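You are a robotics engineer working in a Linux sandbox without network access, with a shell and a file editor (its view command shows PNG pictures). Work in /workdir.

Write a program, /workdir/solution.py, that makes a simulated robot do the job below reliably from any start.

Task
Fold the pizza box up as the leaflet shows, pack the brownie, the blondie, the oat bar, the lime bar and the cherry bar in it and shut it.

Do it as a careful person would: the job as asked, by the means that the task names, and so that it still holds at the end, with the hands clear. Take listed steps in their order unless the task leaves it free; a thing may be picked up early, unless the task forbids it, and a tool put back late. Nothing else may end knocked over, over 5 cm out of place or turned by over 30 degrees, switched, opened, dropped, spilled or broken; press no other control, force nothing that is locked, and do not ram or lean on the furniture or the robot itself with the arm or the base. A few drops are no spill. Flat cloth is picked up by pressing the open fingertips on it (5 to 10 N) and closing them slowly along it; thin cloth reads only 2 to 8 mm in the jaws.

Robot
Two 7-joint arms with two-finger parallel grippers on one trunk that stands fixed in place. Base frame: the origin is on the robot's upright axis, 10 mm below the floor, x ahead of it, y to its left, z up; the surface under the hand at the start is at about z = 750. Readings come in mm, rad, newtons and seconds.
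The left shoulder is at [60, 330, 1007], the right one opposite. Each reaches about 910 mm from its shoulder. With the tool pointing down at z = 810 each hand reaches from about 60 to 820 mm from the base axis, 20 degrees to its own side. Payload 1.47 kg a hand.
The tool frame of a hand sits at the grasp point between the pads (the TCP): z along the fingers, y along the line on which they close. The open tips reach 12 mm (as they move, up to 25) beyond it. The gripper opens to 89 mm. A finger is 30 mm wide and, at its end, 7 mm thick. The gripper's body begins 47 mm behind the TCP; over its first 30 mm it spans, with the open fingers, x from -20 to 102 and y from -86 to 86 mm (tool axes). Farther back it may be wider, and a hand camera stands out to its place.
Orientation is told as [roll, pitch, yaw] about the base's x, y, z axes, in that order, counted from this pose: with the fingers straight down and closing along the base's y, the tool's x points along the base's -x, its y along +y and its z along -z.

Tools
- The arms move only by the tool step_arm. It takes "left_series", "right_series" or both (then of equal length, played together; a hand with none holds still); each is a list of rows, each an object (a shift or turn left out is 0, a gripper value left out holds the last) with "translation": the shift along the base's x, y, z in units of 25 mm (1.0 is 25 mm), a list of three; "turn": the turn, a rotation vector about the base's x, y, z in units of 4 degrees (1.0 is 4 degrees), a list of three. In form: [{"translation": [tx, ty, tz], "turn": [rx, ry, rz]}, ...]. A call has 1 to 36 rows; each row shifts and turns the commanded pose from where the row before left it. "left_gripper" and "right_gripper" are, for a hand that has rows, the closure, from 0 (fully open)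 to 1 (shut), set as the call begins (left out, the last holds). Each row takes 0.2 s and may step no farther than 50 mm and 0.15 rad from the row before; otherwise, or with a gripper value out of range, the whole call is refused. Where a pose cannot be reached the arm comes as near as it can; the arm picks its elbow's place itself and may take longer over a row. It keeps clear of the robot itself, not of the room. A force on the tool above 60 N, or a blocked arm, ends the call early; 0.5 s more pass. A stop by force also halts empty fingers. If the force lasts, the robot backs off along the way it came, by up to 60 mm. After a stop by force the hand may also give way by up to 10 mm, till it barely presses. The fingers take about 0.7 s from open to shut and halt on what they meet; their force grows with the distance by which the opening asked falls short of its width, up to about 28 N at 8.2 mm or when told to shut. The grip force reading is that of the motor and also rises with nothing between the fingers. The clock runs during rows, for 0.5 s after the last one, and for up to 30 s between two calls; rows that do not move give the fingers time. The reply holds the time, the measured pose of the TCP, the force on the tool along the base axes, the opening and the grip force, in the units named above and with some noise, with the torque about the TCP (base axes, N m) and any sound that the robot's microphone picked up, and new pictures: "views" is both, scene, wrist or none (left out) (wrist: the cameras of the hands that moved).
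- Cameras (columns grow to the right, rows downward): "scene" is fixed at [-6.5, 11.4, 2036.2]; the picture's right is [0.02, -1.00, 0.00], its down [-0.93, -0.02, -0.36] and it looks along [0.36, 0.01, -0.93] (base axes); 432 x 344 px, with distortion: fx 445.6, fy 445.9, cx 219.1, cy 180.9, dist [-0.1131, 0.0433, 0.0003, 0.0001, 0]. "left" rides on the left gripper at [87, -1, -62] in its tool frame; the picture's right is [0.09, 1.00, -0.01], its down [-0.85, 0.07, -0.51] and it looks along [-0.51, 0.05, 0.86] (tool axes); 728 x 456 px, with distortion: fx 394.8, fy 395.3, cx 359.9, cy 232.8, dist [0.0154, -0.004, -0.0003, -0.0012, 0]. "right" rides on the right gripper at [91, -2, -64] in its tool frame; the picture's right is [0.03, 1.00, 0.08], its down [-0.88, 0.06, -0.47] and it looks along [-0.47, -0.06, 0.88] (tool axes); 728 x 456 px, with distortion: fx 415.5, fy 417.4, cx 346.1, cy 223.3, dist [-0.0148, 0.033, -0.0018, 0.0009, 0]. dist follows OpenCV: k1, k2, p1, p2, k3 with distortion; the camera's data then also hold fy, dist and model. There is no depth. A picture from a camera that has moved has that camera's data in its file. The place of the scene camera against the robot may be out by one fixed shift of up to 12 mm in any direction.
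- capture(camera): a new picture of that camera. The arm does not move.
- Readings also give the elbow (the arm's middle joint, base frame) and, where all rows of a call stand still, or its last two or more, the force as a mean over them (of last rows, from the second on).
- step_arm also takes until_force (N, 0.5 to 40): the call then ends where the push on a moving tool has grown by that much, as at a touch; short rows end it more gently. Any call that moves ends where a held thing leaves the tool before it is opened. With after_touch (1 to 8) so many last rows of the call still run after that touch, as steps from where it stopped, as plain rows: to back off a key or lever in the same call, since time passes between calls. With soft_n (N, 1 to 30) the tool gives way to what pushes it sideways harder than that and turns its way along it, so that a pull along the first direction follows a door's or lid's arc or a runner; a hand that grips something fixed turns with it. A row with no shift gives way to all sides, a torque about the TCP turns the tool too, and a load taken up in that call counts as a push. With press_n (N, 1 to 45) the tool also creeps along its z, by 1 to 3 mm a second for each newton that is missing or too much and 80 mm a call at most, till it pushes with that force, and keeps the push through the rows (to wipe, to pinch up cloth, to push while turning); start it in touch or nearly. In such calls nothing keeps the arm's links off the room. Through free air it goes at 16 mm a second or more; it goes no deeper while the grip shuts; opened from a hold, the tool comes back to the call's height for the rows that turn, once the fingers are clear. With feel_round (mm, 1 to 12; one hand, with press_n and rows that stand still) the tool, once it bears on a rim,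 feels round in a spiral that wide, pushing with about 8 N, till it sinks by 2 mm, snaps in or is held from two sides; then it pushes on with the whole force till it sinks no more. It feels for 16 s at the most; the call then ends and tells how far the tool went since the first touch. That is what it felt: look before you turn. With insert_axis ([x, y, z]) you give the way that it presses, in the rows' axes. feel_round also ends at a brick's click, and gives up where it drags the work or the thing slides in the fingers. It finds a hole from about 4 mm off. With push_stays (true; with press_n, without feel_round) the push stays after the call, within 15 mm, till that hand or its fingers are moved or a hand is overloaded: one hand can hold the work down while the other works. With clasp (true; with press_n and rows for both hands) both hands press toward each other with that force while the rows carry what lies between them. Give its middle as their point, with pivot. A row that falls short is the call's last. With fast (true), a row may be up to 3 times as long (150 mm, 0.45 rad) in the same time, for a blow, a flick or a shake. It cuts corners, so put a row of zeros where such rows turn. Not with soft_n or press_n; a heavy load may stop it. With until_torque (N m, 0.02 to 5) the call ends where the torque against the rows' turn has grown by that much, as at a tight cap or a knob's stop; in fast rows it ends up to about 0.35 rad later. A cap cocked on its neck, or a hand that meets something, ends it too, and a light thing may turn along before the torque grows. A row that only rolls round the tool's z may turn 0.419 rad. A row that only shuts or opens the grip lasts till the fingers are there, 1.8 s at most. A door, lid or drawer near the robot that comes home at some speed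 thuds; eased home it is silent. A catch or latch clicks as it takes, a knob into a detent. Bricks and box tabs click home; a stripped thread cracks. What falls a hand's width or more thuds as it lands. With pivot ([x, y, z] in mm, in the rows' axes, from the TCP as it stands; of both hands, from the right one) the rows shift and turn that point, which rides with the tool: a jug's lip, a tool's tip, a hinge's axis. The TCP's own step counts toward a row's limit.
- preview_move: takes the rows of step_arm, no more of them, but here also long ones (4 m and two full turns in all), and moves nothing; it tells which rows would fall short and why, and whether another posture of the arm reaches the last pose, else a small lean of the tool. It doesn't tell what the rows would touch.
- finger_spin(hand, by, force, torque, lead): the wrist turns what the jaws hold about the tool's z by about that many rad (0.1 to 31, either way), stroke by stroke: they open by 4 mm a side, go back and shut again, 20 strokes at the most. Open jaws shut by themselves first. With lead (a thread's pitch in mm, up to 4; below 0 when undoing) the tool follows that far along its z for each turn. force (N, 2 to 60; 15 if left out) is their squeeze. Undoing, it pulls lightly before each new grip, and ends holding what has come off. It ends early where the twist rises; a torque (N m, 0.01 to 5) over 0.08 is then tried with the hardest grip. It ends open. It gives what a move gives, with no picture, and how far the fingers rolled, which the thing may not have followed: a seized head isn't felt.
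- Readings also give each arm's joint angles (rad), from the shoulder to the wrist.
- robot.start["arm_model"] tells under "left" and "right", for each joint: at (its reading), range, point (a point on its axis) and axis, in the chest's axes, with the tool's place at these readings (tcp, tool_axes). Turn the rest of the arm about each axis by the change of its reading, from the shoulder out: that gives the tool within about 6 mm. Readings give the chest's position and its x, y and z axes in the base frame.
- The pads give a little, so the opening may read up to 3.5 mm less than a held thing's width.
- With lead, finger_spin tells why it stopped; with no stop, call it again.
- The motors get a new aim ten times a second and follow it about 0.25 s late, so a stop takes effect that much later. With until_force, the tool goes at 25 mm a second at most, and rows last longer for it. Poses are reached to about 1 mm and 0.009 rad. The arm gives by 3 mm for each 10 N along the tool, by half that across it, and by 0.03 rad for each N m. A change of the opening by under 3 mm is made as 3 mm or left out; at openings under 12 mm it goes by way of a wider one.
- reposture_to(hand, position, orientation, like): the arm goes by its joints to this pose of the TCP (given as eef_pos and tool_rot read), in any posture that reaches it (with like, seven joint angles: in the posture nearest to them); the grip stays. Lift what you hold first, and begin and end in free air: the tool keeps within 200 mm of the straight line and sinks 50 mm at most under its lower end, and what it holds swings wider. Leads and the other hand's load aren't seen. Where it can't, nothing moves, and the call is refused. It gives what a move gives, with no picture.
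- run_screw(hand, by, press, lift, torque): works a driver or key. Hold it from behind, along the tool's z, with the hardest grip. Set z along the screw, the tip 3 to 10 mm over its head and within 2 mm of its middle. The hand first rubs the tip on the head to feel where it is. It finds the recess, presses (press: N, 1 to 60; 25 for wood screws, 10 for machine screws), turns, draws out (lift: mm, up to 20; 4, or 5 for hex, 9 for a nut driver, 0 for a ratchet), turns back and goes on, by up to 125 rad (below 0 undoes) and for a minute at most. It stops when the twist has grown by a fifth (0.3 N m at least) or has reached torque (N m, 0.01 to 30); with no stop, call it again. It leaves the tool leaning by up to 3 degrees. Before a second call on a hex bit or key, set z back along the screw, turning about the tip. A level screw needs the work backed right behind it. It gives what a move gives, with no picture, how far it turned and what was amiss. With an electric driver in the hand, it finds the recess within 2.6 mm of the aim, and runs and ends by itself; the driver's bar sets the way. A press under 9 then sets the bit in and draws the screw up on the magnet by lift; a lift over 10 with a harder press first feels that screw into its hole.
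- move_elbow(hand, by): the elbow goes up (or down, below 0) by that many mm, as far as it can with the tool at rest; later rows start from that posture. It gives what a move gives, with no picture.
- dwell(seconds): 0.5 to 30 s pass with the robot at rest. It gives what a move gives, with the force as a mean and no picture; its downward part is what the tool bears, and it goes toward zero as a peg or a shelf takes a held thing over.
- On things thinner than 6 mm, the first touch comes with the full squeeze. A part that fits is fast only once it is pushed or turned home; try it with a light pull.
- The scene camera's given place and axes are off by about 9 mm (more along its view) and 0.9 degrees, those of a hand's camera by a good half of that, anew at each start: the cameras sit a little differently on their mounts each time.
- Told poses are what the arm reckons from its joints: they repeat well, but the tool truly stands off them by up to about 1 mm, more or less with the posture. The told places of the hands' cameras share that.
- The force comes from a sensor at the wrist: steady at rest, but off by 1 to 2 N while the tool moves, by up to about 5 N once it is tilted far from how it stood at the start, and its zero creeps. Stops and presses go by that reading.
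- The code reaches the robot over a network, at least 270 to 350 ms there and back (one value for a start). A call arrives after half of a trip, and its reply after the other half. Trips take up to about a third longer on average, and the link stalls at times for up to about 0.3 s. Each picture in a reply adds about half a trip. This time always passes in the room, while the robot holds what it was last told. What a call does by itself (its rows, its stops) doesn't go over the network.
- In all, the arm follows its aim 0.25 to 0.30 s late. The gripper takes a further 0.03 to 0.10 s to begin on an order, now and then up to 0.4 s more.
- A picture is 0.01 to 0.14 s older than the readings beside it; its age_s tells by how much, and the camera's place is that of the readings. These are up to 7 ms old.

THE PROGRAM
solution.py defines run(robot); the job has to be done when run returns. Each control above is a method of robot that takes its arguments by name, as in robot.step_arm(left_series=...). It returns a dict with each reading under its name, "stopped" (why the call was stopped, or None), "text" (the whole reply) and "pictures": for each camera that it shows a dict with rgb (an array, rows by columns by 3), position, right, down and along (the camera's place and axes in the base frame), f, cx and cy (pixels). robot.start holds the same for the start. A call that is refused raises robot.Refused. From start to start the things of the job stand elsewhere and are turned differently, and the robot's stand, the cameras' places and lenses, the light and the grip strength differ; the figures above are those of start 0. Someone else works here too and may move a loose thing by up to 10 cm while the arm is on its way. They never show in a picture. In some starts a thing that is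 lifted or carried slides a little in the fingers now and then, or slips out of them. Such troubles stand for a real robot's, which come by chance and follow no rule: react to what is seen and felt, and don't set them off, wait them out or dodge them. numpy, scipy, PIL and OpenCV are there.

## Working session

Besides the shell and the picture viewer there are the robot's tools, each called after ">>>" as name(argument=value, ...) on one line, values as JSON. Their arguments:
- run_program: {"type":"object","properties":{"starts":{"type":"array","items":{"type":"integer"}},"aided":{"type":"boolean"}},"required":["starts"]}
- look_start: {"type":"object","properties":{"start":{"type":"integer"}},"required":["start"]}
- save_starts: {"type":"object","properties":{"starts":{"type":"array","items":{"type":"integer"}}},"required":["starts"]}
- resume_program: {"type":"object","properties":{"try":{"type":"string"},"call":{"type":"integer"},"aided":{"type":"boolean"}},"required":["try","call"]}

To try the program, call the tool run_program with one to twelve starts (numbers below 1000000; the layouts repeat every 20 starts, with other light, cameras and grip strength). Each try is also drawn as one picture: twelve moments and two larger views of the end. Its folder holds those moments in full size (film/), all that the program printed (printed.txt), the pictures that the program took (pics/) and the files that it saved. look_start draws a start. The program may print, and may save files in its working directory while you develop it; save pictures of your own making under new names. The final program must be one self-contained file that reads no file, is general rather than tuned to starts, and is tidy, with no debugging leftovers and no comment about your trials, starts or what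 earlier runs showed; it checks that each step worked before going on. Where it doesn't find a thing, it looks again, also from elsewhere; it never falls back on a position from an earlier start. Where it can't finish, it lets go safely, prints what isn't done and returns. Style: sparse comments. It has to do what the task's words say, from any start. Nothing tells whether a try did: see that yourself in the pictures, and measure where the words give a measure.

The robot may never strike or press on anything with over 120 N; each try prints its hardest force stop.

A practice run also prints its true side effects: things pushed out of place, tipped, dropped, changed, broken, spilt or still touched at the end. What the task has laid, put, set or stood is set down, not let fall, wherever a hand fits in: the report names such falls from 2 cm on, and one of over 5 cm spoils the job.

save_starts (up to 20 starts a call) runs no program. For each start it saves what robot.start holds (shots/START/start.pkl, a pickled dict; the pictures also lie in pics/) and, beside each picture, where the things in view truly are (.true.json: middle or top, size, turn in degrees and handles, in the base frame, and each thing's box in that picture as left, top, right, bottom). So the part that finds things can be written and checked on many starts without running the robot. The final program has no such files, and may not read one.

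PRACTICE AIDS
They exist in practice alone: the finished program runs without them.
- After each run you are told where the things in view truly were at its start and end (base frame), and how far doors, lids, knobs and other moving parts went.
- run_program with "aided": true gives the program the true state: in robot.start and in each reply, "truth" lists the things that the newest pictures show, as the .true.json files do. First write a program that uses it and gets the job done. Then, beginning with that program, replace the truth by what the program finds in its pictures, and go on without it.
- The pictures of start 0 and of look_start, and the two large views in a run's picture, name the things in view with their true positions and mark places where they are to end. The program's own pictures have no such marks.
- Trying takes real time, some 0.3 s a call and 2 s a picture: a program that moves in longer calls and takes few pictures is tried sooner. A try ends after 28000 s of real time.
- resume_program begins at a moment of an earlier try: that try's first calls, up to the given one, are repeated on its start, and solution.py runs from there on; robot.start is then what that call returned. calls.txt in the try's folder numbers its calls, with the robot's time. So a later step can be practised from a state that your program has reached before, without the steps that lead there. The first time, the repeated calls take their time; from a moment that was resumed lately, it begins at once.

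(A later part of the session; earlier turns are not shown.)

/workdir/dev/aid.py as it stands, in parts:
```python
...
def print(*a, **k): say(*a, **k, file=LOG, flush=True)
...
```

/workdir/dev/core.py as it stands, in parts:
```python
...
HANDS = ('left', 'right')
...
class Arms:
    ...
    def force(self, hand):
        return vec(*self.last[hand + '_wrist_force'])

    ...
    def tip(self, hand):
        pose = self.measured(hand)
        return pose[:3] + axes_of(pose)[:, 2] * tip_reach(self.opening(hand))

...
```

View /workdir/runs/161_start163/film.png

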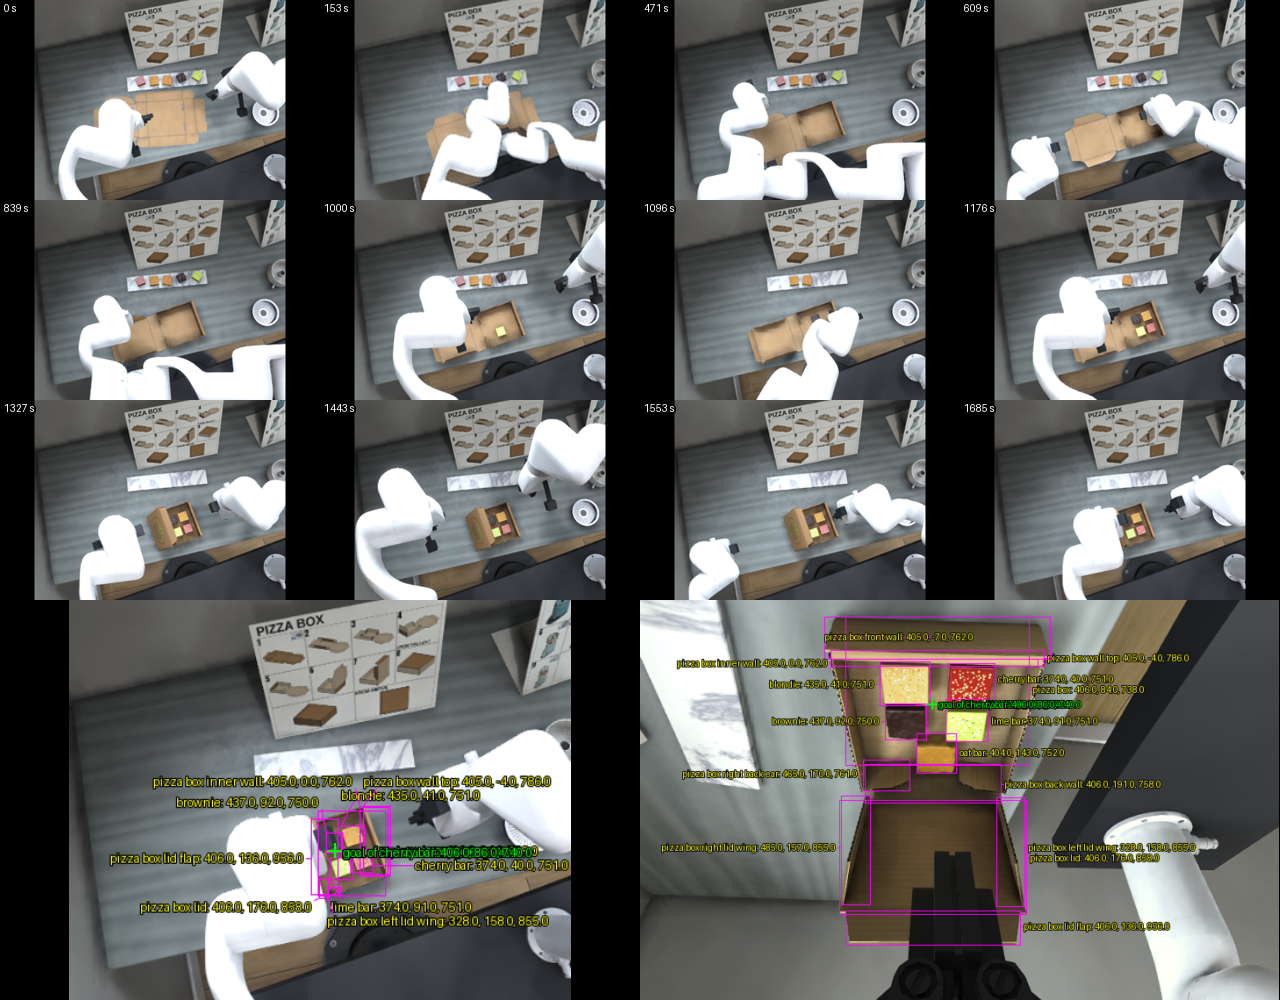

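```bash
cd /workdir && cat /tmp/m.py; ls runs/161_start163/pics | grep png | awk -F_ '{printf "%s%s ",$1,substr($2,1,1)}' | fold -w 200 | tail -5; echo; awk '$1>=300 && $1<=400 || $1>=565 && $1<=650 {printf "%s:%.0f%s ",$1,$2,substr($4,1,1)}' runs/161_start163/calls.txt; sed -n 18,62p dev/fold.py; sed -n 76,160p dev/fold.py
```

```text
import cv2,sys,numpy as np
run=sys.argv[1]; ids=[int(x) for x in sys.argv[3:]]
rows=[]
for i in ids:
    ims=[]
    for k,c in enumerate(('left','right','scene')):
        im=cv2.imread(f'runs/{run}/pics/{i+k:03d}_{c}.png')
        im=cv2.resize(im,(int(im.shape[1]*280/im.shape[0]),280))
        cv2.putText(im,f'{i+k} {c}',(5,20),0,.6,(0,0,255),2); ims.append(im)
    rows.append(np.hstack(ims))
cv2.imwrite(sys.argv[2],np.vstack(rows))
165r 167s 178l 179r 180s 193l 194r 195s 197l 198r 199s 230l 231r 232s 236l 237r 238s 247l 248r 249s 251l 252r 253s 267l 268r 269s 283l 284r 285s 289l 290r 291s 304l 305r 306s 312l 313r 314s 320l 321r 
322s 339l 340r 341s 343l 344r 345s 358l 359r 360s 378l 379r 380s 383l 384r 385s 393l 394r 395s 400l 401r 402s 404l 405r 406s 419l 420r 421s 438l 439r 440s 445l 446r 447s 450l 451r 452s 462l 463r 464s 
471l 472r 473s 474r 478l 479r 480s 483l 484r 485s 495l 496r 497s 504l 505r 506s 507r 511l 512r 513s 516l 517r 518s 528l 529r 530s 537l 538r 539s 540l 543l 544r 545s 548l 549r 550s 560l 561r 562s 569l 
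570r 571s 572l 575l 576r 577s 580l 581r 582s 592l 593r 594s 601l 602r 603s 604l 610l 611r 612s 650l 651r 652s 662l 663r 664s 672l 673r 674s 698l 699r 700s 706l 707r 708s 732l 733r 734s 739l 740r 741s 
765l 766r 767s 773l 774r 775s 
300:691s 301:692s 302:694r 303:695s 304:696c 305:696c 306:697c 307:702s 308:702c 309:702c 310:703c 311:708s 312:710s 313:712s 314:714s 315:715s 316:718s 317:722s 318:726s 319:730d 320:734s 321:736s 322:737s 323:737c 324:738c 325:738c 326:743s 327:745s 328:747s 329:748s 330:750s 331:753s 332:757s 333:760s 334:761s 335:765s 336:766s 337:771s 338:776s 339:778r 340:780r 341:781s 342:781c 343:782c 344:782c 345:797s 346:798s 347:799c 348:799c 349:800c 350:803s 351:806s 352:807s 353:809s 354:810s 355:812s 356:813s 357:813c 358:814c 359:814c 360:824s 361:826r 362:828r 363:830s 364:831c 365:831c 366:832c 367:837s 368:838c 369:838c 370:839c 371:843s 372:845s 373:847s 374:849s 375:851s 376:853s 377:858s 378:861s 379:866d 380:870s 381:872s 382:873s 383:873c 384:874c 385:874c 386:880s 387:882s 388:884s 389:885s 390:887s 391:889s 392:894s 393:898s 394:902d 395:905s 396:908s 397:912s 398:914r 399:915r 400:920s 565:1220c 566:1220c 567:1221c 568:1227s 569:1228r 570:1234s 571:1235r 572:1237s 573:1237c 574:1238c 575:1238c 576:1249s 577:1250s 578:1252s 579:1253s 580:1254s 581:1255s 582:1256s 583:1258s 584:1260s 585:1261s 586:1266s 587:1274s 588:1275s 589:1277s 590:1281s 591:1282s 592:1284s 593:1285s 594:1287s 595:1288s 596:1289s 597:1290s 598:1291s 599:1293s 600:1296s 601:1298s 602:1300s 603:1302s 604:1304s 605:1309d 606:1313s 607:1315s 608:1317s 609:1322s 610:1324s 611:1325s 612:1326c 613:1326c 614:1327c 615:1336s 616:1337s 617:1338s 618:1340s 619:1348s 620:1349s 621:1351r 622:1353r 623:1354s 624:1354c 625:1354c 626:1355c 627:1369s 628:1370r 629:1372r 630:1378s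 631:1379r 632:1380r 633:1382s 634:1382c 635:1383c 636:1384c 637:1393s 638:1395s 639:1396s 640:1397s 641:1398s 642:1399s 643:1400s 644:1402s 645:1404s 646:1406s 647:1407r 648:1408s 649:1412s 650:1420s class Finger:
    """Poses for a shut hand that works with its fingers' narrow side, on a line out from a hinge of the box."""

    def __init__(self, job, hand, hinge, out, yaw, length=0.0, aside=(0, 0)):
        self.job, self.hand, self.length, self.yaw = job, hand, length, yaw
        self.hinge, self.out, self.aside = vec(*hinge), vec(*out), vec(*aside)

    def at(self, distance, z, lean=0.0, push=(0, 0)):
        """The tip's inner edge so far out from the hinge; push is the force inward and downward."""
        box = self.job.box
        pose = box.pose((*(self.hinge + self.out * distance), z), self.yaw, self.out * lean + self.aside, -15 * self.out)
        give = self.give(push)
        return pose - give * 34 / max(34, np.linalg.norm(give[:3]))

    def give(self, push):
        return self.job.arms.give(self.hand, self.job.box.axes @ vec(*self.out * push[0], push[1]))

    def beside(self, z):
        return self.at(self.length + 5, z)

    def on_edge(self, angle, force, down=0.0, lean=2.0):
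        """Presses the panel's cut edge toward the hinge, so that friction carries it up to this angle."""
        c, s, lift = cosd(angle), sind(angle), 5 * min(1, angle / 9)
        return self.at(self.length * c + 1.5 * s, 1.5 + self.length * s - 1.5 * c, -min(2 + angle, lean),
                       (force * c + lift * s, force * s - lift * c + down))

    def on_face(self, angle, down=0.0):
        """Pushes the raised panel from outside."""
        c, s, radius = cosd(angle), sind(angle), self.length - 9.5
        if angle >= 90:
            return self.at(radius * c, 1.5 + radius * s, min((angle - 90) / 5, 8), (0, down))
        below, lean, push = (np.interp(angle, (12, 30, 50, 80), v) for v in ((8, 9, 12, 12), (2, 8, 6, 0), (15, 11, 5, 4)))
        return self.at(self.length * c + 1.5 * s, np.clip(self.length * s - below, 1.8, radius), lean, (push, 0))

    def sweep(self, start, end):
        return [self.on_face(t) for t in (12, 20, 30, 40, 50, 60, *range(75, 180, 15)) if start <= t <= end]

    def push(self):
        """The force with which the hand pushes inward and downward."""
        force = self.job.arms.force(self.hand) @ self.job.box.axes
        return vec(force[:2] @ self.out, force[2])


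class Folding(Scene):
    top_is_creased = False
    def together(self, fingers, poses, **options):
        paths = {finger.hand: poses(finger) for finger in fingers}
        return self.arms.both(*[dict(zip(paths, station)) for station in zip(*paths.values())], **options)

    def hover(self, fingers, *names, z=90):
        self.approach(lambda: {finger.hand: finger.beside(z) for finger in fingers}, *names)

    def inspect(self, *names):
        return self.approach(lambda: self.stations((0, -110, 130, -270), (0, 130, 130, 270)), *names)

    def lower(self, *fingers):
        """Brings the fingertips down beside the panels' edges."""
        self.together(fingers, lambda finger: [finger.beside(70), finger.beside(42)], step=20)
        self.together(fingers, lambda finger: [finger.beside(7)], until_force=6)
        self.arms.settle(*[finger.hand for finger in fingers])

    def press(self, finger, force, lean=10):
        z = CARD + 30 * sind(lean)
        self.arms.move(finger.hand, finger.at(0, 90, lean), finger.at(0, 60, lean))
        self.arms.move(finger.hand, finger.at(0, z + 7, lean), step=12)
        self.arms.move(finger.hand, finger.at(0, z, lean, (0, 0.7 * force)), step=5)
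        self.arms.bear(finger.hand, force)
        self.pin(finger.hand)

    def pin(self, hand):
        self.anchor = hand, self.box.local(self.arms.tip(hand))

    def follow(self):
        """Shifts the box's frame by as much as the finger that holds it down has been pushed aside."""
        hand, spot = self.anchor
        self.box.origin[:2] += (self.arms.tip(hand) - self.box.world(spot))[:2]

    def pry(self, panels, angle, force, holder=None):
        """Lifts flat panels by their edges and eases them back to where they rest, high enough for a finger to get under."""
        def station(t, share, down=0):
            poses = {panel.hand: panel.on_edge(t, share * force, down, lean) - share * sag[panel.hand] for panel in panels}
            return {**poses, holder.hand: rest - holder.give((share * force / 2, 0))} if holder else poses

        a, sag = self.arms, dict.fromkeys(HANDS, 0)
        self.together(panels, lambda panel: [panel.at(panel.length + 4, -1, -2), panel.on_edge(0, 0, 3), panel.on_edge(0, 5, 3)], step=4)
        rest, top, lean = (a.aim[holder.hand], 0.9, 2) if holder else (None, 27 / force, 7)
        a.both(station(0, 1, 3), step=4)
        sag = {h: (a.measured(h) - a.aim[h] - a.give(h, a.force(h))) * (0, 0, 1, 0, 0, 0) for h in HANDS}
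        self.note('loaded %s' % vec(sag[self.front][2], sag[self.rear][2]))
        a.both(*[station(t, np.interp(t, (12, 30), (1, top))) for t in [*np.linspace(0, angle, 17), angle, angle]],
               *[station(k * angle, top * np.interp(k, (0.45, 0.8), (0.45, 1))) for k in np.linspace(1, 0.45, 8)],
               station(0.42 * angle, 0), step=10)
        self.note('pry')
        self.together(panels, lambda panel: [panel.beside(8)], step=4)
        if holder:
            self.follow()

    def pry_pair(self, pair, names, angle):
        """Squeezes two flat panels up against each other."""
        self.folds.update(dict.fromkeys(names, 5))
        self.pry(pair, angle, min(46, *(32 / np.linalg.norm(panel.give((1, 0))[:3]) for panel in pair)))
        self.lift(*HANDS)
        self.hover(pair, *names)

    def fold_over(self, panel, holder, most, force, flat=False):
        """Folds a raised panel far over and lets the crease set, since it springs back nearly half way."""
        a = self.arms
        self.approach(lambda: {holder.hand: holder.at(0, 120, 10), panel.hand: panel.at(panel.length + 7, 120, 3)}, *self.springy)
        self.press(holder, 46)
        self.lower(panel)
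        if flat:
            self.pry([panel], 42, 21, holder)
        a.move(panel.hand, panel.at(panel.length + 6, 1.8, 2), *panel.sweep(12, 30), step=2)
        a.move(panel.hand, *panel.sweep(40, most - 5), panel.on_face(most, force), step=8)
        self.robot.dwell(seconds=3.5)
        self.note('flat')
        a.move(panel.hand, *panel.sweep(60, most - 5)[::-1], panel.at(30, 75), step=15)
        self.lift(*HANDS, z=120)

    def lift(self, *hands, z=90):
        a = self.arms
        here = {hand: a.measured(hand) for hand in hands}
        a.both(here, {hand: here[hand] + vec(0, 0, max(0, z - self.box.local(a.tip(hand))[2]), 0, 0, 0) for hand in hands})
        a.settle(*hands)

    def stations(self, front, rear):
        return {self.front: self.box.pose(front[:3], front[3]), self.rear: self.box.pose(rear[:3], rear[3])}

    def regroup(self, front, rear):
        self.arms.park(self.stations(front, rear), 0)
```

```bash
cd /workdir && python3 /tmp/m.py 161_start163 v/m163.png 320 339 358 419 610 650
```

```text
(no output)
```

View /workdir/v/m163.png

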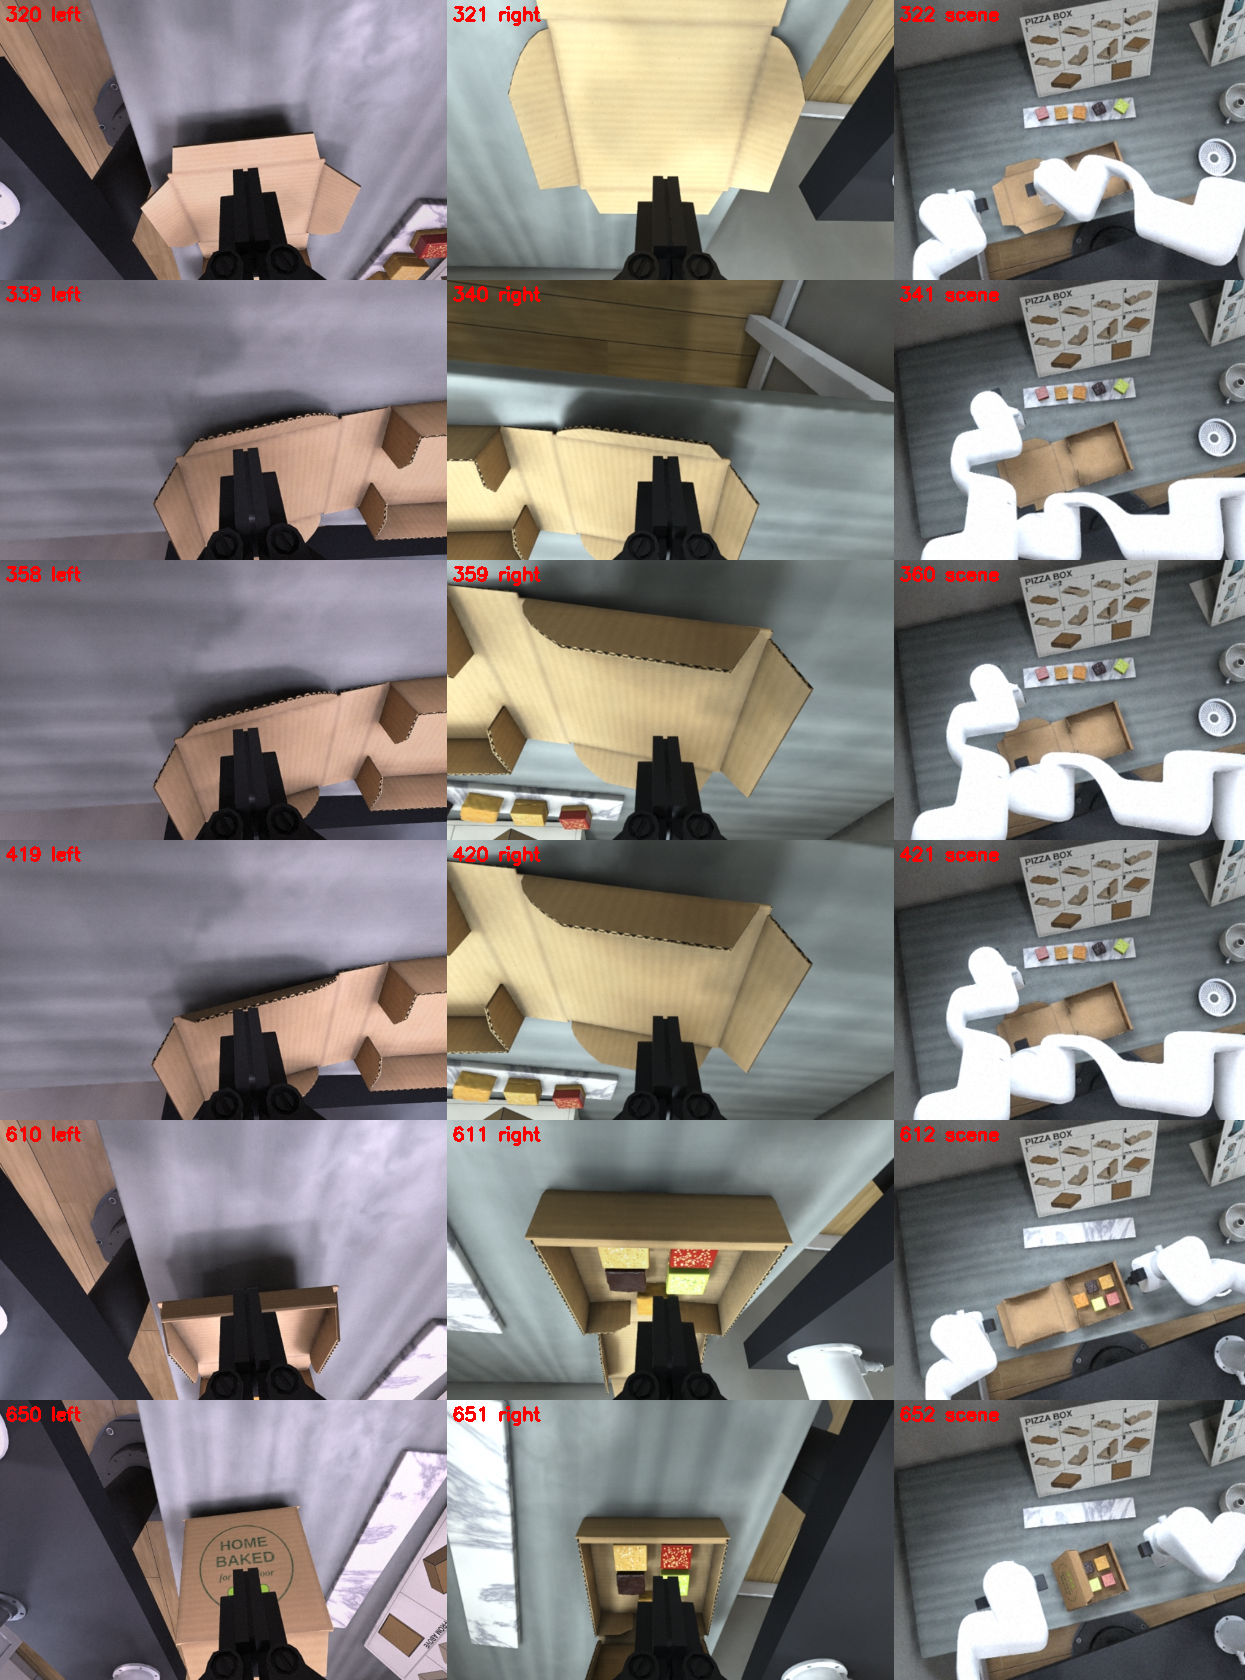

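```bash
cd /workdir && cat dev/core.py > solution.py && cat >> solution.py <<'E'

def run(robot):
    a = Arms(robot); T = {}
    for c in ('left', 'right', 'scene'):
        T.update({t['name']: t for t in robot.capture(camera=c).get('truth') or []})
    print({n[10:]: round(t['now']) for n, t in T.items() if 'now' in t})
    print([(np.round(a.tip(h), 1).tolist(), a.force(h).tolist()) for h in HANDS])
E
cp solution.py dev/probe_state.py; sed -n 80,140p dev/aid.py
```

```text
                    G = true_frame(job.T); print('  err', G.local(job.box.origin), job.cameras, 'slab', job.slab.place, job.slab.size, round(job.slab.quality, 2), 'goal', job.goal.origin, job.goal.yaw, 'leaflet', job.leaflet.origin[0], job.leaflet.yaw)
                break
            except Exception as e:
                say('FAILED', step, attempt, repr(e)[:110]); print('FAILED', repr(e)[:150], [(f.name, f.lineno) for f in traceback.extract_tb(e.__traceback__)][1:-2], [l[:400] for l in job.arms.last['text'].split('\n') if 'reach' in l]); job.note('failed', True)
                if not isinstance(e, (Failure, job.robot.Refused)): attempt = 99; break
        else: attempt = 99
        if attempt == 99: say('GAVE UP'); job.withdraw(); break
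    else: say('DONE')
    pickle.dump(REC, open('rec.pkl', 'wb'))


def restore(robot, r):
    j = Dev(robot); a = j.arms; s = r['state']
    a.aim = {h: a.aim[h] - a.give(h, a.force(h)) for h in HANDS}
    j.mounts = {c: vec(*m, 0, 0)[:8] for c, m in r['mounts'].items()}; j.folds = dict(r['folds']); j.box = Frame(*r['box'])
    j.front, j.rear = HANDS[::-j.box.mirror]; a.level = j.box.origin[2]
    j.springy = s.get('springy', ())
    j.goal, j.leaflet, j.slab, j.cameras = Frame(*s.get('goal', r['box'])), Frame(*s['leaflet']), Block(*s['slab']), s['cameras']
    for b in s['packed']: j.count_in(Block(*b))
    return j
```

>>> resume_program(try="161_start163", call=598, aided=true)

```text
start 163: the program ran to its end; ended at 1293 s after 3 calls; force stops 1, the hardest at 60 N; side effects: bake box lid is still touched; picture: runs/162_start163/film.png
truly, at the start (base frame, mm): pizza box middle [453.0, 86.0, 738.0], turned -15.0 degrees; brownie middle [616.0, -50.0, 759.0], turned -84.0 degrees; pizza box inside top [454.0, 88.0, 740.0], turned -15.0 degrees; blondie middle [644.0, 83.0, 760.0], turned -101.0 degrees; oat bar middle [624.0, 21.0, 761.0], turned -117.0 degrees; lime bar middle [598.0, -127.0, 760.0], turned 127.0 degrees; cherry bar middle [664.0, 147.0, 760.0], turned 91.0 degrees; pizza box inner wall middle [409.0, -78.0, 738.0], turned to 0.0 degrees (shut 90.0, open 0.0); pizza box wall top middle [416.0, -52.0, 738.0], turned to -0.0 degrees (shut 90.0, open 0.0); pizza box front wall middle [423.0, -26.0, 738.0], turned to -0.0 degrees (shut 90.0, open 0.0); pizza box right front ear middle [530.0, -56.0, 738.0], turned to -0.0 degrees (shut 90.0, open 0.0); pizza box back wall middle [483.0, 198.0, 738.0], turned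 to -0.0 degrees (shut 90.0, open 0.0); pizza box left back ear middle [376.0, 226.0, 738.0], turned to 0.0 degrees (shut 90.0, open 0.0); pizza box left lid wing middle [415.0, 334.0, 738.0], turned to 0.0 degrees (shut 90.0, open 0.0); pizza box lid middle [511.0, 305.0, 738.0], turned to 0.0 degrees (shut 90.0, open 0.0); pizza box left side middle [346.0, 115.0, 738.0], turned to 0.0 degrees (shut 90.0, open 0.0)
truly, at the end (base frame, mm): pizza box middle [401.0, 46.0, 738.0], turned 0.0 degrees; pizza box wall top middle [401.0, -43.0, 786.0], turned to 93.3 degrees (shut 90.0, open 0.0); pizza box front wall middle [401.0, -46.0, 762.0], turned to 89.4 degrees (shut 90.0, open 0.0); pizza box back wall middle [400.0, 139.0, 762.0], turned to 85.7 degrees (shut 90.0, open 0.0); pizza box lid flap middle [401.0, -40.0, 828.0], turned to 52.0 degrees (shut 90.0, open 0.0); pizza box right back ear middle [459.0, 133.0, 762.0], turned to 92.6 degrees (shut 90.0, open 0.0); pizza box left back ear middle [341.0, 133.0, 762.0], turned to 91.8 degrees (shut 90.0, open 0.0); pizza box lid middle [401.0, 58.0, 813.0], turned to 76.4 degrees (shut 90.0, open 0.0); pizza box right lid wing middle [479.0, 50.0, 796.0], turned to 100.1 degrees (shut 90.0, open 0.0); pizza box left lid wing middle [323.0, 50.0, 796.0], turned to 102.7 degrees (shut 90.0, open 0.0); pizza box right side middle [486.0, 46.0, 762.0], turned to 91.5 degrees (shut 90.0, open 0.0); pizza box left side middle [314.0, 46.0, 762.0], turned to 91.0 degrees (shut 90.0, open 0.0); marble slab middle [629.0, 20.0, 743.0], turned -103.0 degrees; pulp strainer middle [319.0, -378.0, 750.0], turned -73.0 degrees; box leaflet middle [803.0, -79.0, 869.0], turned -97.0 degrees
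truly, parts that move: pizza box inner wall turns from 90 (shut) to 0 (open) degrees: 0 at the start, 0 to 108.4 on the way, 85.9 at the end; pizza box wall top turns from 90 (shut) to 0 (open) degrees: -0 at the start, -0 to 95 on the way, 93.3 at the end; pizza box front wall turns from 90 (shut) to 0 (open) degrees: -0 at the start, -0 to 91.3 on the way, 89.4 at the end; pizza box right front ear turns from 90 (shut) to 0 (open) degrees: -0 at the start, -78.9 to 171.3 on the way, 89.6 at the end; pizza box back wall turns from 90 (shut) to 0 (open) degrees: -0 at the start, -0.2 to 90.7 on the way, 85.7 at the end; pizza box left back ear turns from 90 (shut) to 0 (open) degrees: 0 at the start, -78.9 to 170.6 on the way, 91.8 at the end; pizza box left lid wing turns from 90 (shut) to 0 (open) degrees: 0 at the start, 0 to 172 on the way, 102.7 at the end; pizza box lid turns from 90 (shut) to 0 (open) degrees: 0 at the start, 0 to 76.4 on the way, 76.4 at the end
{'wall top': 93, 'front wall': 89, 'inner wall': 86, 'back wall': 86, 'lid flap': 52, 'left front ear': 90, 'right front ear': 90, 'right back ear': 93, 'left back ear': 92, 'lid': 76, 'right lid wing': 100, 'left lid wing': 103, 'right side': 92, 'left side': 91}
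[([401.5, 132.3, 790.4], [0.3, 1.0, 37.1]), ([398.7, -69.0, 758.9], [-0.9, 0.2, 0.1])]
```

>>> resume_program(try="161_start163", call=602, aided=true)

```text
start 163: the program ran to its end; ended at 1302 s after 3 calls; force stops 1, the hardest at 60 N; side effects: bake box lid is still touched; bake box flap is still touched; picture: runs/163_start163/film.png
truly, at the start (base frame, mm): pizza box middle [453.0, 86.0, 738.0], turned -15.0 degrees; brownie middle [616.0, -50.0, 759.0], turned -84.0 degrees; pizza box inside top [454.0, 88.0, 740.0], turned -15.0 degrees; blondie middle [644.0, 83.0, 760.0], turned -101.0 degrees; oat bar middle [624.0, 21.0, 761.0], turned -117.0 degrees; lime bar middle [598.0, -127.0, 760.0], turned 127.0 degrees; cherry bar middle [664.0, 147.0, 760.0], turned 91.0 degrees; pizza box inner wall middle [409.0, -78.0, 738.0], turned to 0.0 degrees (shut 90.0, open 0.0); pizza box wall top middle [416.0, -52.0, 738.0], turned to -0.0 degrees (shut 90.0, open 0.0); pizza box front wall middle [423.0, -26.0, 738.0], turned to -0.0 degrees (shut 90.0, open 0.0); pizza box right front ear middle [530.0, -56.0, 738.0], turned to -0.0 degrees (shut 90.0, open 0.0); pizza box back wall middle [483.0, 198.0, 738.0], turned to -0.0 degrees (shut 90.0, open 0.0); pizza box left back ear middle [376.0, 226.0, 738.0], turned to 0.0 degrees (shut 90.0, open 0.0); pizza box left lid wing middle [415.0, 334.0, 738.0], turned to 0.0 degrees (shut 90.0, open 0.0); pizza box lid middle [511.0, 305.0, 738.0], turned to 0.0 degrees (shut 90.0, open 0.0); pizza box left side middle [346.0, 115.0, 738.0], turned to 0.0 degrees (shut 90.0, open 0.0)
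truly, at the end (base frame, mm): pizza box middle [401.0, 45.0, 738.0], turned 0.0 degrees; pizza box lid flap middle [401.0, -30.0, 799.0], turned to 102.8 degrees (shut 90.0, open 0.0); pizza box wall top middle [401.0, -43.0, 786.0], turned to 93.2 degrees (shut 90.0, open 0.0); pizza box front wall middle [401.0, -46.0, 762.0], turned to 89.4 degrees (shut 90.0, open 0.0); pizza box inner wall middle [401.0, -39.0, 762.0], turned to 85.9 degrees (shut 90.0, open 0.0); pizza box back wall middle [401.0, 138.0, 762.0], turned to 87.8 degrees (shut 90.0, open 0.0); pizza box lid middle [401.0, 54.0, 803.0], turned to 81.4 degrees (shut 90.0, open 0.0); pizza box right lid wing middle [479.0, 47.0, 785.0], turned to 100.1 degrees (shut 90.0, open 0.0); pizza box left lid wing middle [323.0, 47.0, 785.0], turned to 102.7 degrees (shut 90.0, open 0.0); pizza box right side middle [487.0, 46.0, 762.0], turned to 91.5 degrees (shut 90.0, open 0.0); pizza box left side middle [315.0, 45.0, 762.0], turned to 91.0 degrees (shut 90.0, open 0.0); marble slab middle [629.0, 20.0, 743.0], turned -103.0 degrees; pulp strainer middle [319.0, -378.0, 750.0], turned -73.0 degrees; box leaflet middle [803.0, -79.0, 869.0], turned -97.0 degrees
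truly, parts that move: pizza box inner wall turns from 90 (shut) to 0 (open) degrees: 0 at the start, 0 to 108.4 on the way, 85.9 at the end; pizza box wall top turns from 90 (shut) to 0 (open) degrees: -0 at the start, -0 to 95 on the way, 93.2 at the end; pizza box front wall turns from 90 (shut) to 0 (open) degrees: -0 at the start, -0 to 91.3 on the way, 89.4 at the end; pizza box right front ear turns from 90 (shut) to 0 (open) degrees: -0 at the start, -78.9 to 171.3 on the way, 89.6 at the end; pizza box back wall turns from 90 (shut) to 0 (open) degrees: -0 at the start, -0.2 to 90.7 on the way, 87.8 at the end; pizza box left back ear turns from 90 (shut) to 0 (open) degrees: 0 at the start, -78.9 to 170.6 on the way, 89.4 at the end; pizza box left lid wing turns from 90 (shut) to 0 (open) degrees: 0 at the start, 0 to 172 on the way, 102.7 at the end; pizza box lid turns from 90 (shut) to 0 (open) degrees: 0 at the start, 0 to 81.4 on the way, 81.4 at the end
{'lid flap': 103, 'wall top': 93, 'front wall': 89, 'inner wall': 86, 'back wall': 88, 'left front ear': 90, 'right front ear': 90, 'right back ear': 90, 'lid': 81, 'right lid wing': 100, 'left lid wing': 103, 'right side': 92, 'left side': 91}
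[([401.5, 129.9, 790.2], [-1.7, 6.2, 38.0]), ([399.2, -46.7, 789.0], [0.2, -5.3, -0.8])]
```

>>> resume_program(try="161_start163", call=605, aided=true)

```text
start 163: the program ran to its end; ended at 1311 s after 3 calls; force stops 0; side effects: bake box lid is still touched; picture: runs/164_start163/film.png
truly, at the start (base frame, mm): pizza box middle [453.0, 86.0, 738.0], turned -15.0 degrees; brownie middle [616.0, -50.0, 759.0], turned -84.0 degrees; pizza box inside top [454.0, 88.0, 740.0], turned -15.0 degrees; blondie middle [644.0, 83.0, 760.0], turned -101.0 degrees; oat bar middle [624.0, 21.0, 761.0], turned -117.0 degrees; lime bar middle [598.0, -127.0, 760.0], turned 127.0 degrees; cherry bar middle [664.0, 147.0, 760.0], turned 91.0 degrees; pizza box inner wall middle [409.0, -78.0, 738.0], turned to 0.0 degrees (shut 90.0, open 0.0); pizza box wall top middle [416.0, -52.0, 738.0], turned to -0.0 degrees (shut 90.0, open 0.0); pizza box front wall middle [423.0, -26.0, 738.0], turned to -0.0 degrees (shut 90.0, open 0.0); pizza box right front ear middle [530.0, -56.0, 738.0], turned to -0.0 degrees (shut 90.0, open 0.0); pizza box back wall middle [483.0, 198.0, 738.0], turned to -0.0 degrees (shut 90.0, open 0.0); pizza box left back ear middle [376.0, 226.0, 738.0], turned to 0.0 degrees (shut 90.0, open 0.0); pizza box left lid wing middle [415.0, 334.0, 738.0], turned to 0.0 degrees (shut 90.0, open 0.0); pizza box lid middle [511.0, 305.0, 738.0], turned to 0.0 degrees (shut 90.0, open 0.0); pizza box left side middle [346.0, 115.0, 738.0], turned to 0.0 degrees (shut 90.0, open 0.0)
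truly, at the end (base frame, mm): pizza box middle [400.0, 45.0, 738.0], turned 0.0 degrees; pizza box back wall middle [400.0, 137.0, 762.0], turned to 90.5 degrees (shut 90.0, open 0.0); pizza box lid middle [400.0, 50.0, 783.0], turned to 91.7 degrees (shut 90.0, open 0.0); pizza box wall top middle [401.0, -43.0, 786.0], turned to 93.2 degrees (shut 90.0, open 0.0); pizza box front wall middle [401.0, -47.0, 762.0], turned to 89.4 degrees (shut 90.0, open 0.0); pizza box inner wall middle [401.0, -39.0, 762.0], turned to 86.0 degrees (shut 90.0, open 0.0); pizza box right lid wing middle [479.0, 48.0, 764.0], turned to 100.1 degrees (shut 90.0, open 0.0); pizza box left lid wing middle [322.0, 47.0, 765.0], turned to 102.7 degrees (shut 90.0, open 0.0); pizza box right side middle [486.0, 46.0, 762.0], turned to 91.5 degrees (shut 90.0, open 0.0); pizza box left side middle [314.0, 45.0, 762.0], turned to 91.0 degrees (shut 90.0, open 0.0); marble slab middle [629.0, 20.0, 743.0], turned -103.0 degrees; pulp strainer middle [319.0, -378.0, 750.0], turned -73.0 degrees; box leaflet middle [803.0, -79.0, 869.0], turned -97.0 degrees; spouted juice bowl middle [463.0, -520.0, 766.0], turned -143.0 degrees
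truly, parts that move: pizza box inner wall turns from 90 (shut) to 0 (open) degrees: 0 at the start, 0 to 86 on the way, 86 at the end; pizza box wall top turns from 90 (shut) to 0 (open) degrees: -0 at the start, -0 to 93.2 on the way, 93.2 at the end; pizza box front wall turns from 90 (shut) to 0 (open) degrees: -0 at the start, -0 to 89.4 on the way, 89.4 at the end; pizza box right front ear turns from 90 (shut) to 0 (open) degrees: -0 at the start, -0 to -0 on the way, -0 at the end; pizza box back wall turns from 90 (shut) to 0 (open) degrees: -0 at the start, -0 to 90.5 on the way, 90.5 at the end; pizza box left back ear turns from 90 (shut) to 0 (open) degrees: 0 at the start, 0 to 0 on the way, 0 at the end; pizza box left lid wing turns from 90 (shut) to 0 (open) degrees: 0 at the start, 0 to 102.7 on the way, 102.7 at the end; pizza box lid turns from 90 (shut) to 0 (open) degrees: 0 at the start, 0 to 91.7 on the way, 91.7 at the end
{'back wall': 90, 'lid': 92, 'wall top': 93, 'front wall': 89, 'inner wall': 86, 'lid flap': 89, 'right lid wing': 100, 'left lid wing': 103, 'right side': 92, 'left side': 91}
[([401.3, 126.9, 787.8], [0.2, 2.8, 36.8]), ([398.7, -96.7, 826.8], [-0.2, 0.6, -0.3])]
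```

>>> resume_program(try="161_start163", call=606, aided=true)

```text
start 163: the program ran to its end; ended at 1315 s after 3 calls; force stops 0; side effects: none; picture: runs/165_start163/film.png
truly, at the start (base frame, mm): pizza box middle [453.0, 86.0, 738.0], turned -15.0 degrees; brownie middle [616.0, -50.0, 759.0], turned -84.0 degrees; pizza box inside top [454.0, 88.0, 740.0], turned -15.0 degrees; blondie middle [644.0, 83.0, 760.0], turned -101.0 degrees; oat bar middle [624.0, 21.0, 761.0], turned -117.0 degrees; lime bar middle [598.0, -127.0, 760.0], turned 127.0 degrees; cherry bar middle [664.0, 147.0, 760.0], turned 91.0 degrees; pizza box inner wall middle [409.0, -78.0, 738.0], turned to 0.0 degrees (shut 90.0, open 0.0); pizza box wall top middle [416.0, -52.0, 738.0], turned to -0.0 degrees (shut 90.0, open 0.0); pizza box front wall middle [423.0, -26.0, 738.0], turned to -0.0 degrees (shut 90.0, open 0.0); pizza box right front ear middle [530.0, -56.0, 738.0], turned to -0.0 degrees (shut 90.0, open 0.0); pizza box back wall middle [483.0, 198.0, 738.0], turned to -0.0 degrees (shut 90.0, open 0.0); pizza box left back ear middle [376.0, 226.0, 738.0], turned to 0.0 degrees (shut 90.0, open 0.0); pizza box left lid wing middle [415.0, 334.0, 738.0], turned to 0.0 degrees (shut 90.0, open 0.0); pizza box lid middle [511.0, 305.0, 738.0], turned to 0.0 degrees (shut 90.0, open 0.0); pizza box left side middle [346.0, 115.0, 738.0], turned to 0.0 degrees (shut 90.0, open 0.0)
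truly, at the end (base frame, mm): pizza box middle [400.0, 45.0, 738.0], turned 0.0 degrees; pizza box inside top [400.0, 47.0, 740.0], turned 0.0 degrees; pizza box back wall middle [400.0, 138.0, 762.0], turned to 87.6 degrees (shut 90.0, open 0.0); pizza box wall top middle [401.0, -43.0, 786.0], turned to 93.2 degrees (shut 90.0, open 0.0); pizza box lid middle [400.0, 52.0, 783.0], turned to 94.6 degrees (shut 90.0, open 0.0); pizza box front wall middle [401.0, -46.0, 762.0], turned to 89.4 degrees (shut 90.0, open 0.0); pizza box inner wall middle [401.0, -39.0, 762.0], turned to 86.0 degrees (shut 90.0, open 0.0); pizza box right lid wing middle [479.0, 50.0, 764.0], turned to 100.0 degrees (shut 90.0, open 0.0); pizza box left lid wing middle [322.0, 50.0, 765.0], turned to 102.7 degrees (shut 90.0, open 0.0); pizza box right side middle [486.0, 46.0, 762.0], turned to 91.5 degrees (shut 90.0, open 0.0); pizza box left side middle [314.0, 45.0, 762.0], turned to 91.0 degrees (shut 90.0, open 0.0); marble slab middle [629.0, 20.0, 743.0], turned -103.0 degrees; pulp strainer middle [319.0, -378.0, 750.0], turned -73.0 degrees; box leaflet middle [803.0, -79.0, 869.0], turned -97.0 degrees; spouted juice bowl middle [463.0, -520.0, 766.0], turned -143.0 degrees
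truly, parts that move: pizza box inner wall turns from 90 (shut) to 0 (open) degrees: 0 at the start, 0 to 86 on the way, 86 at the end; pizza box wall top turns from 90 (shut) to 0 (open) degrees: -0 at the start, -0 to 93.2 on the way, 93.2 at the end; pizza box front wall turns from 90 (shut) to 0 (open) degrees: -0 at the start, -0 to 89.4 on the way, 89.4 at the end; pizza box right front ear turns from 90 (shut) to 0 (open) degrees: -0 at the start, -0 to -0 on the way, -0 at the end; pizza box back wall turns from 90 (shut) to 0 (open) degrees: -0 at the start, -0 to 90.5 on the way, 87.6 at the end; pizza box left back ear turns from 90 (shut) to 0 (open) degrees: 0 at the start, 0 to 0 on the way, 0 at the end; pizza box left lid wing turns from 90 (shut) to 0 (open) degrees: 0 at the start, 0 to 102.7 on the way, 102.7 at the end; pizza box lid turns from 90 (shut) to 0 (open) degrees: 0 at the start, 0 to 94.6 on the way, 94.6 at the end
{'back wall': 88, 'wall top': 93, 'lid': 95, 'front wall': 89, 'inner wall': 86, 'lid flap': 85, 'right lid wing': 100, 'left lid wing': 103, 'right side': 92, 'left side': 91}
[([403.7, 132.0, 807.7], [-0.9, -0.7, -1.1]), ([399.2, -96.7, 826.5], [-0.5, 0.3, -0.6])]
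```

```bash
cd /workdir && grep -h -A2 "  gape 6" runs/1[1-5][0-9]_*/log.txt | grep -v "^--" | cut -c1-130 | head -48; cat dev/after_nudge.txt
```

```text
  gape 6 [  0.  -92.3  55.5] F[ 0 -1  0] [-0.3 85.7 55.1] F[-1  6 41] lid=81 fl=88 
FAILED Failure('stopped in row 8 (right hand): the force on the tool passed its limit at 60 N (the readings are from after the sto
  failed [-1.5 86.  52.6] F[-1  0  3] bw=88 lid=86 fl=45 
  gape 6 [ -0.4 -92.5  55.7] F[0 0 0] [ 0.6 84.5 52. ] F[ 4  0 33]  
  away [ 0.4 84.5 52. ] F[ 3  0 34]  
  home [ 0.2 81.5 51.9] F[ 3  1 37] bw=90 fl=-4 
  gape 6 [ -0.1 -91.3  54.9] F[-1  0  0] [ 0.5 85.4 51.7] F[ 4 -1 31]  
  away [ 0.3 85.4 51.7] F[ 3 -1 32]  
  home [-0.2 82.5 51.9] F[ 2  2 37] bw=90 lid=89 fl=-4 
  gape 6 [  0.4 -91.8  55.6] F[0 0 0] [ 0.1 85.5 51.5] F[ 4  0 35]  
  away [-0.2 85.5 51.5] F[ 4  0 34]  
  home [-0.9 82.7 51.8] F[ 1  3 40] bw=90 lid=89 fl=-4 
  gape 6 [  0.5 -92.4  55.7] F[-1  0  0] [ 0.4 85.  51.6] F[ 4 -1 32]  
  away [ 0.1 84.9 51.6] F[ 4  0 33]  
  home [-0.6 81.8 51.9] F[ 3  2 37] bw=90 lid=89 fl=-4 
  gape 6 [  0.6 -94.2  52.8] F[ 1 -5 -1] [-1.9 87.3 51. ] F[ 3  5 38] Lbe=91 bw=88 lid=84 fl=99 
  away [-2.1 86.4 50.4] F[ 3  1 36] lid=86 fl=92 
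  home [-2.2 85.2 50.5] F[ 3  4 42] bw=91 lid=92 fl=89 
  gape 6 [ -1.2 -95.   54. ] F[-1 -6 -2] [-1.  88.1 50.6] F[ 2  6 37] lid=83 fl=97 
  away [-2.  86.6 50.1] F[ 1  2 36] lid=86 fl=94 
  home [-3.6 83.3 50.6] F[-1  3 41] lid=91 fl=89 
  gape 6 [ -0.1 -93.5  54. ] F[-1 -4  0] [-1.7 87.2 51.1] F[ 1  5 38] Lbe=90 Rbe=90 lid=87 fl=90 
  away [-1.8 86.6 51. ] F[ 2  3 37] lid=89 
  home [-2.  83.6 50.4] F[ 2  3 38] bw=90 lid=92 fl=87 
  gape 6 [ -0.3 -93.   54.8] F[ 1 -5 -3] [-2.1 88.  50.4] F[ 2  6 42] Lbe=90 Rbe=91 lid=86 
  away [-2.5 87.5 49.9] F[ 3  3 40] lid=89 fl=90 
  home [-2.3 84.8 50.1] F[ 3  4 42] bw=90 lid=92 
  gape 6 [  0.8 -92.9  56.1] F[ 0 -2 -1] [-3.4 88.2 50.5] F[ 0  5 40] Lbe=90 Rbe=90 lid=88 fl=90 
  away [-3.5 87.8 50.3] F[ 0  4 39]  
  home [-3.9 84.3 50.1] F[ 2  4 42] bw=90 lid=92 
  gape 6 [ -0.3 -93.4  53.4] F[ 0 -5 -1] [-1.5 87.5 51.4] F[ 0  6 44] bw=89 lid=81 fl=102 
  away [-1.6 86.7 50.5] F[ 4  2 38] lid=86 fl=93 
  home [-1.8 85.6 50.5] F[ 4  5 43] bw=90 lid=92 fl=89 
  gape 6 [ -0.4 -95.4  53.5] F[ 0 -7 -3] [-0.8 86.9 50.8] F[ 2  6 43] bw=90 lid=81 fl=101 
  away [-0.8 86.3 50.1] F[ 3  2 38] lid=85 fl=94 
  home [-1.1 86.1 50.1] F[ 4  7 43] lid=91 fl=89 
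  gape 6 [  0.1 -96.5  53.3] F[ 0 -7  0] [-1.2 86.6 50.9] F[ 2  9 40] lid=82 fl=99 
  away [-1.4 86.4 50.3] F[ 3  6 39] Rbe=98 lid=85 fl=94 
  home [-1.7 85.6 50.4] F[ 3 10 44] Lbe=104 Rbe=104 lid=91 fl=89 
  gape 6 [ -1.  -93.8  52.2] F[ 1 -5  0] [-0.6 85.1 50.8] F[ 1  4 36] Rbe=90 lid=87 
  away [-0.7 84.5 50.4] F[ 3  1 34] lid=89 fl=89 
  home [-0.8 82.  50. ] F[ 2  3 36] bw=90 lid=92 fl=87 
  gape 6 [ -0.8 -93.9  55.2] F[ 1 -3  0] [-0.8 84.5 55. ] F[-2  6 43] lid=81 
  away [-0.6 84.3 55. ] F[-2  5 42]  
  home [-0.4 80.9 58.1] F[-3  5 51] bw=90 lid=77 fl=93 
  gape 6 [ -0.2 -93.7  53. ] F[ 2 -4  0] [-0.8 82.3 52. ] F[ 1  1 35] bw=87 lid=87 fl=91 
  away [-1.  82.2 51.6] F[ 1 -1 34] lid=89 
  home [-1.4 81.6 50.4] F[ 2  4 36] lid=94 fl=85 
class After(Dev):
    skip = True
    def regroup(self, *a):
        if not self.skip: super().regroup(*a)
    def approach(self, *a):
        if not self.skip: return super().approach(*a)
    def nudge(self, f):
        if not self.skip: super().nudge(f)
        self.skip = False
        self.note('nudged'); self.note('state', True)

def run(robot):
    j = After(robot); a = j.arms
    m = a.measured('right')
    j.box = Frame(0, 0, 0, m[5] + 270)
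    j.box.origin += m[:3] - j.from_front(0).at(100, 25, 4)[:3]
    a.level = j.box.origin[2]
    j.look(); G = true_frame(j.T); print('frame', G.local(j.box.origin), j.box.yaw - G.yaw, 'rear', G.local(a.tip('left')))
    try: j.swing_lid()
    except Failure as e: print(e)
    j.note('end', True)
    pickle.dump(REC, open('rec.pkl', 'wb'))
```

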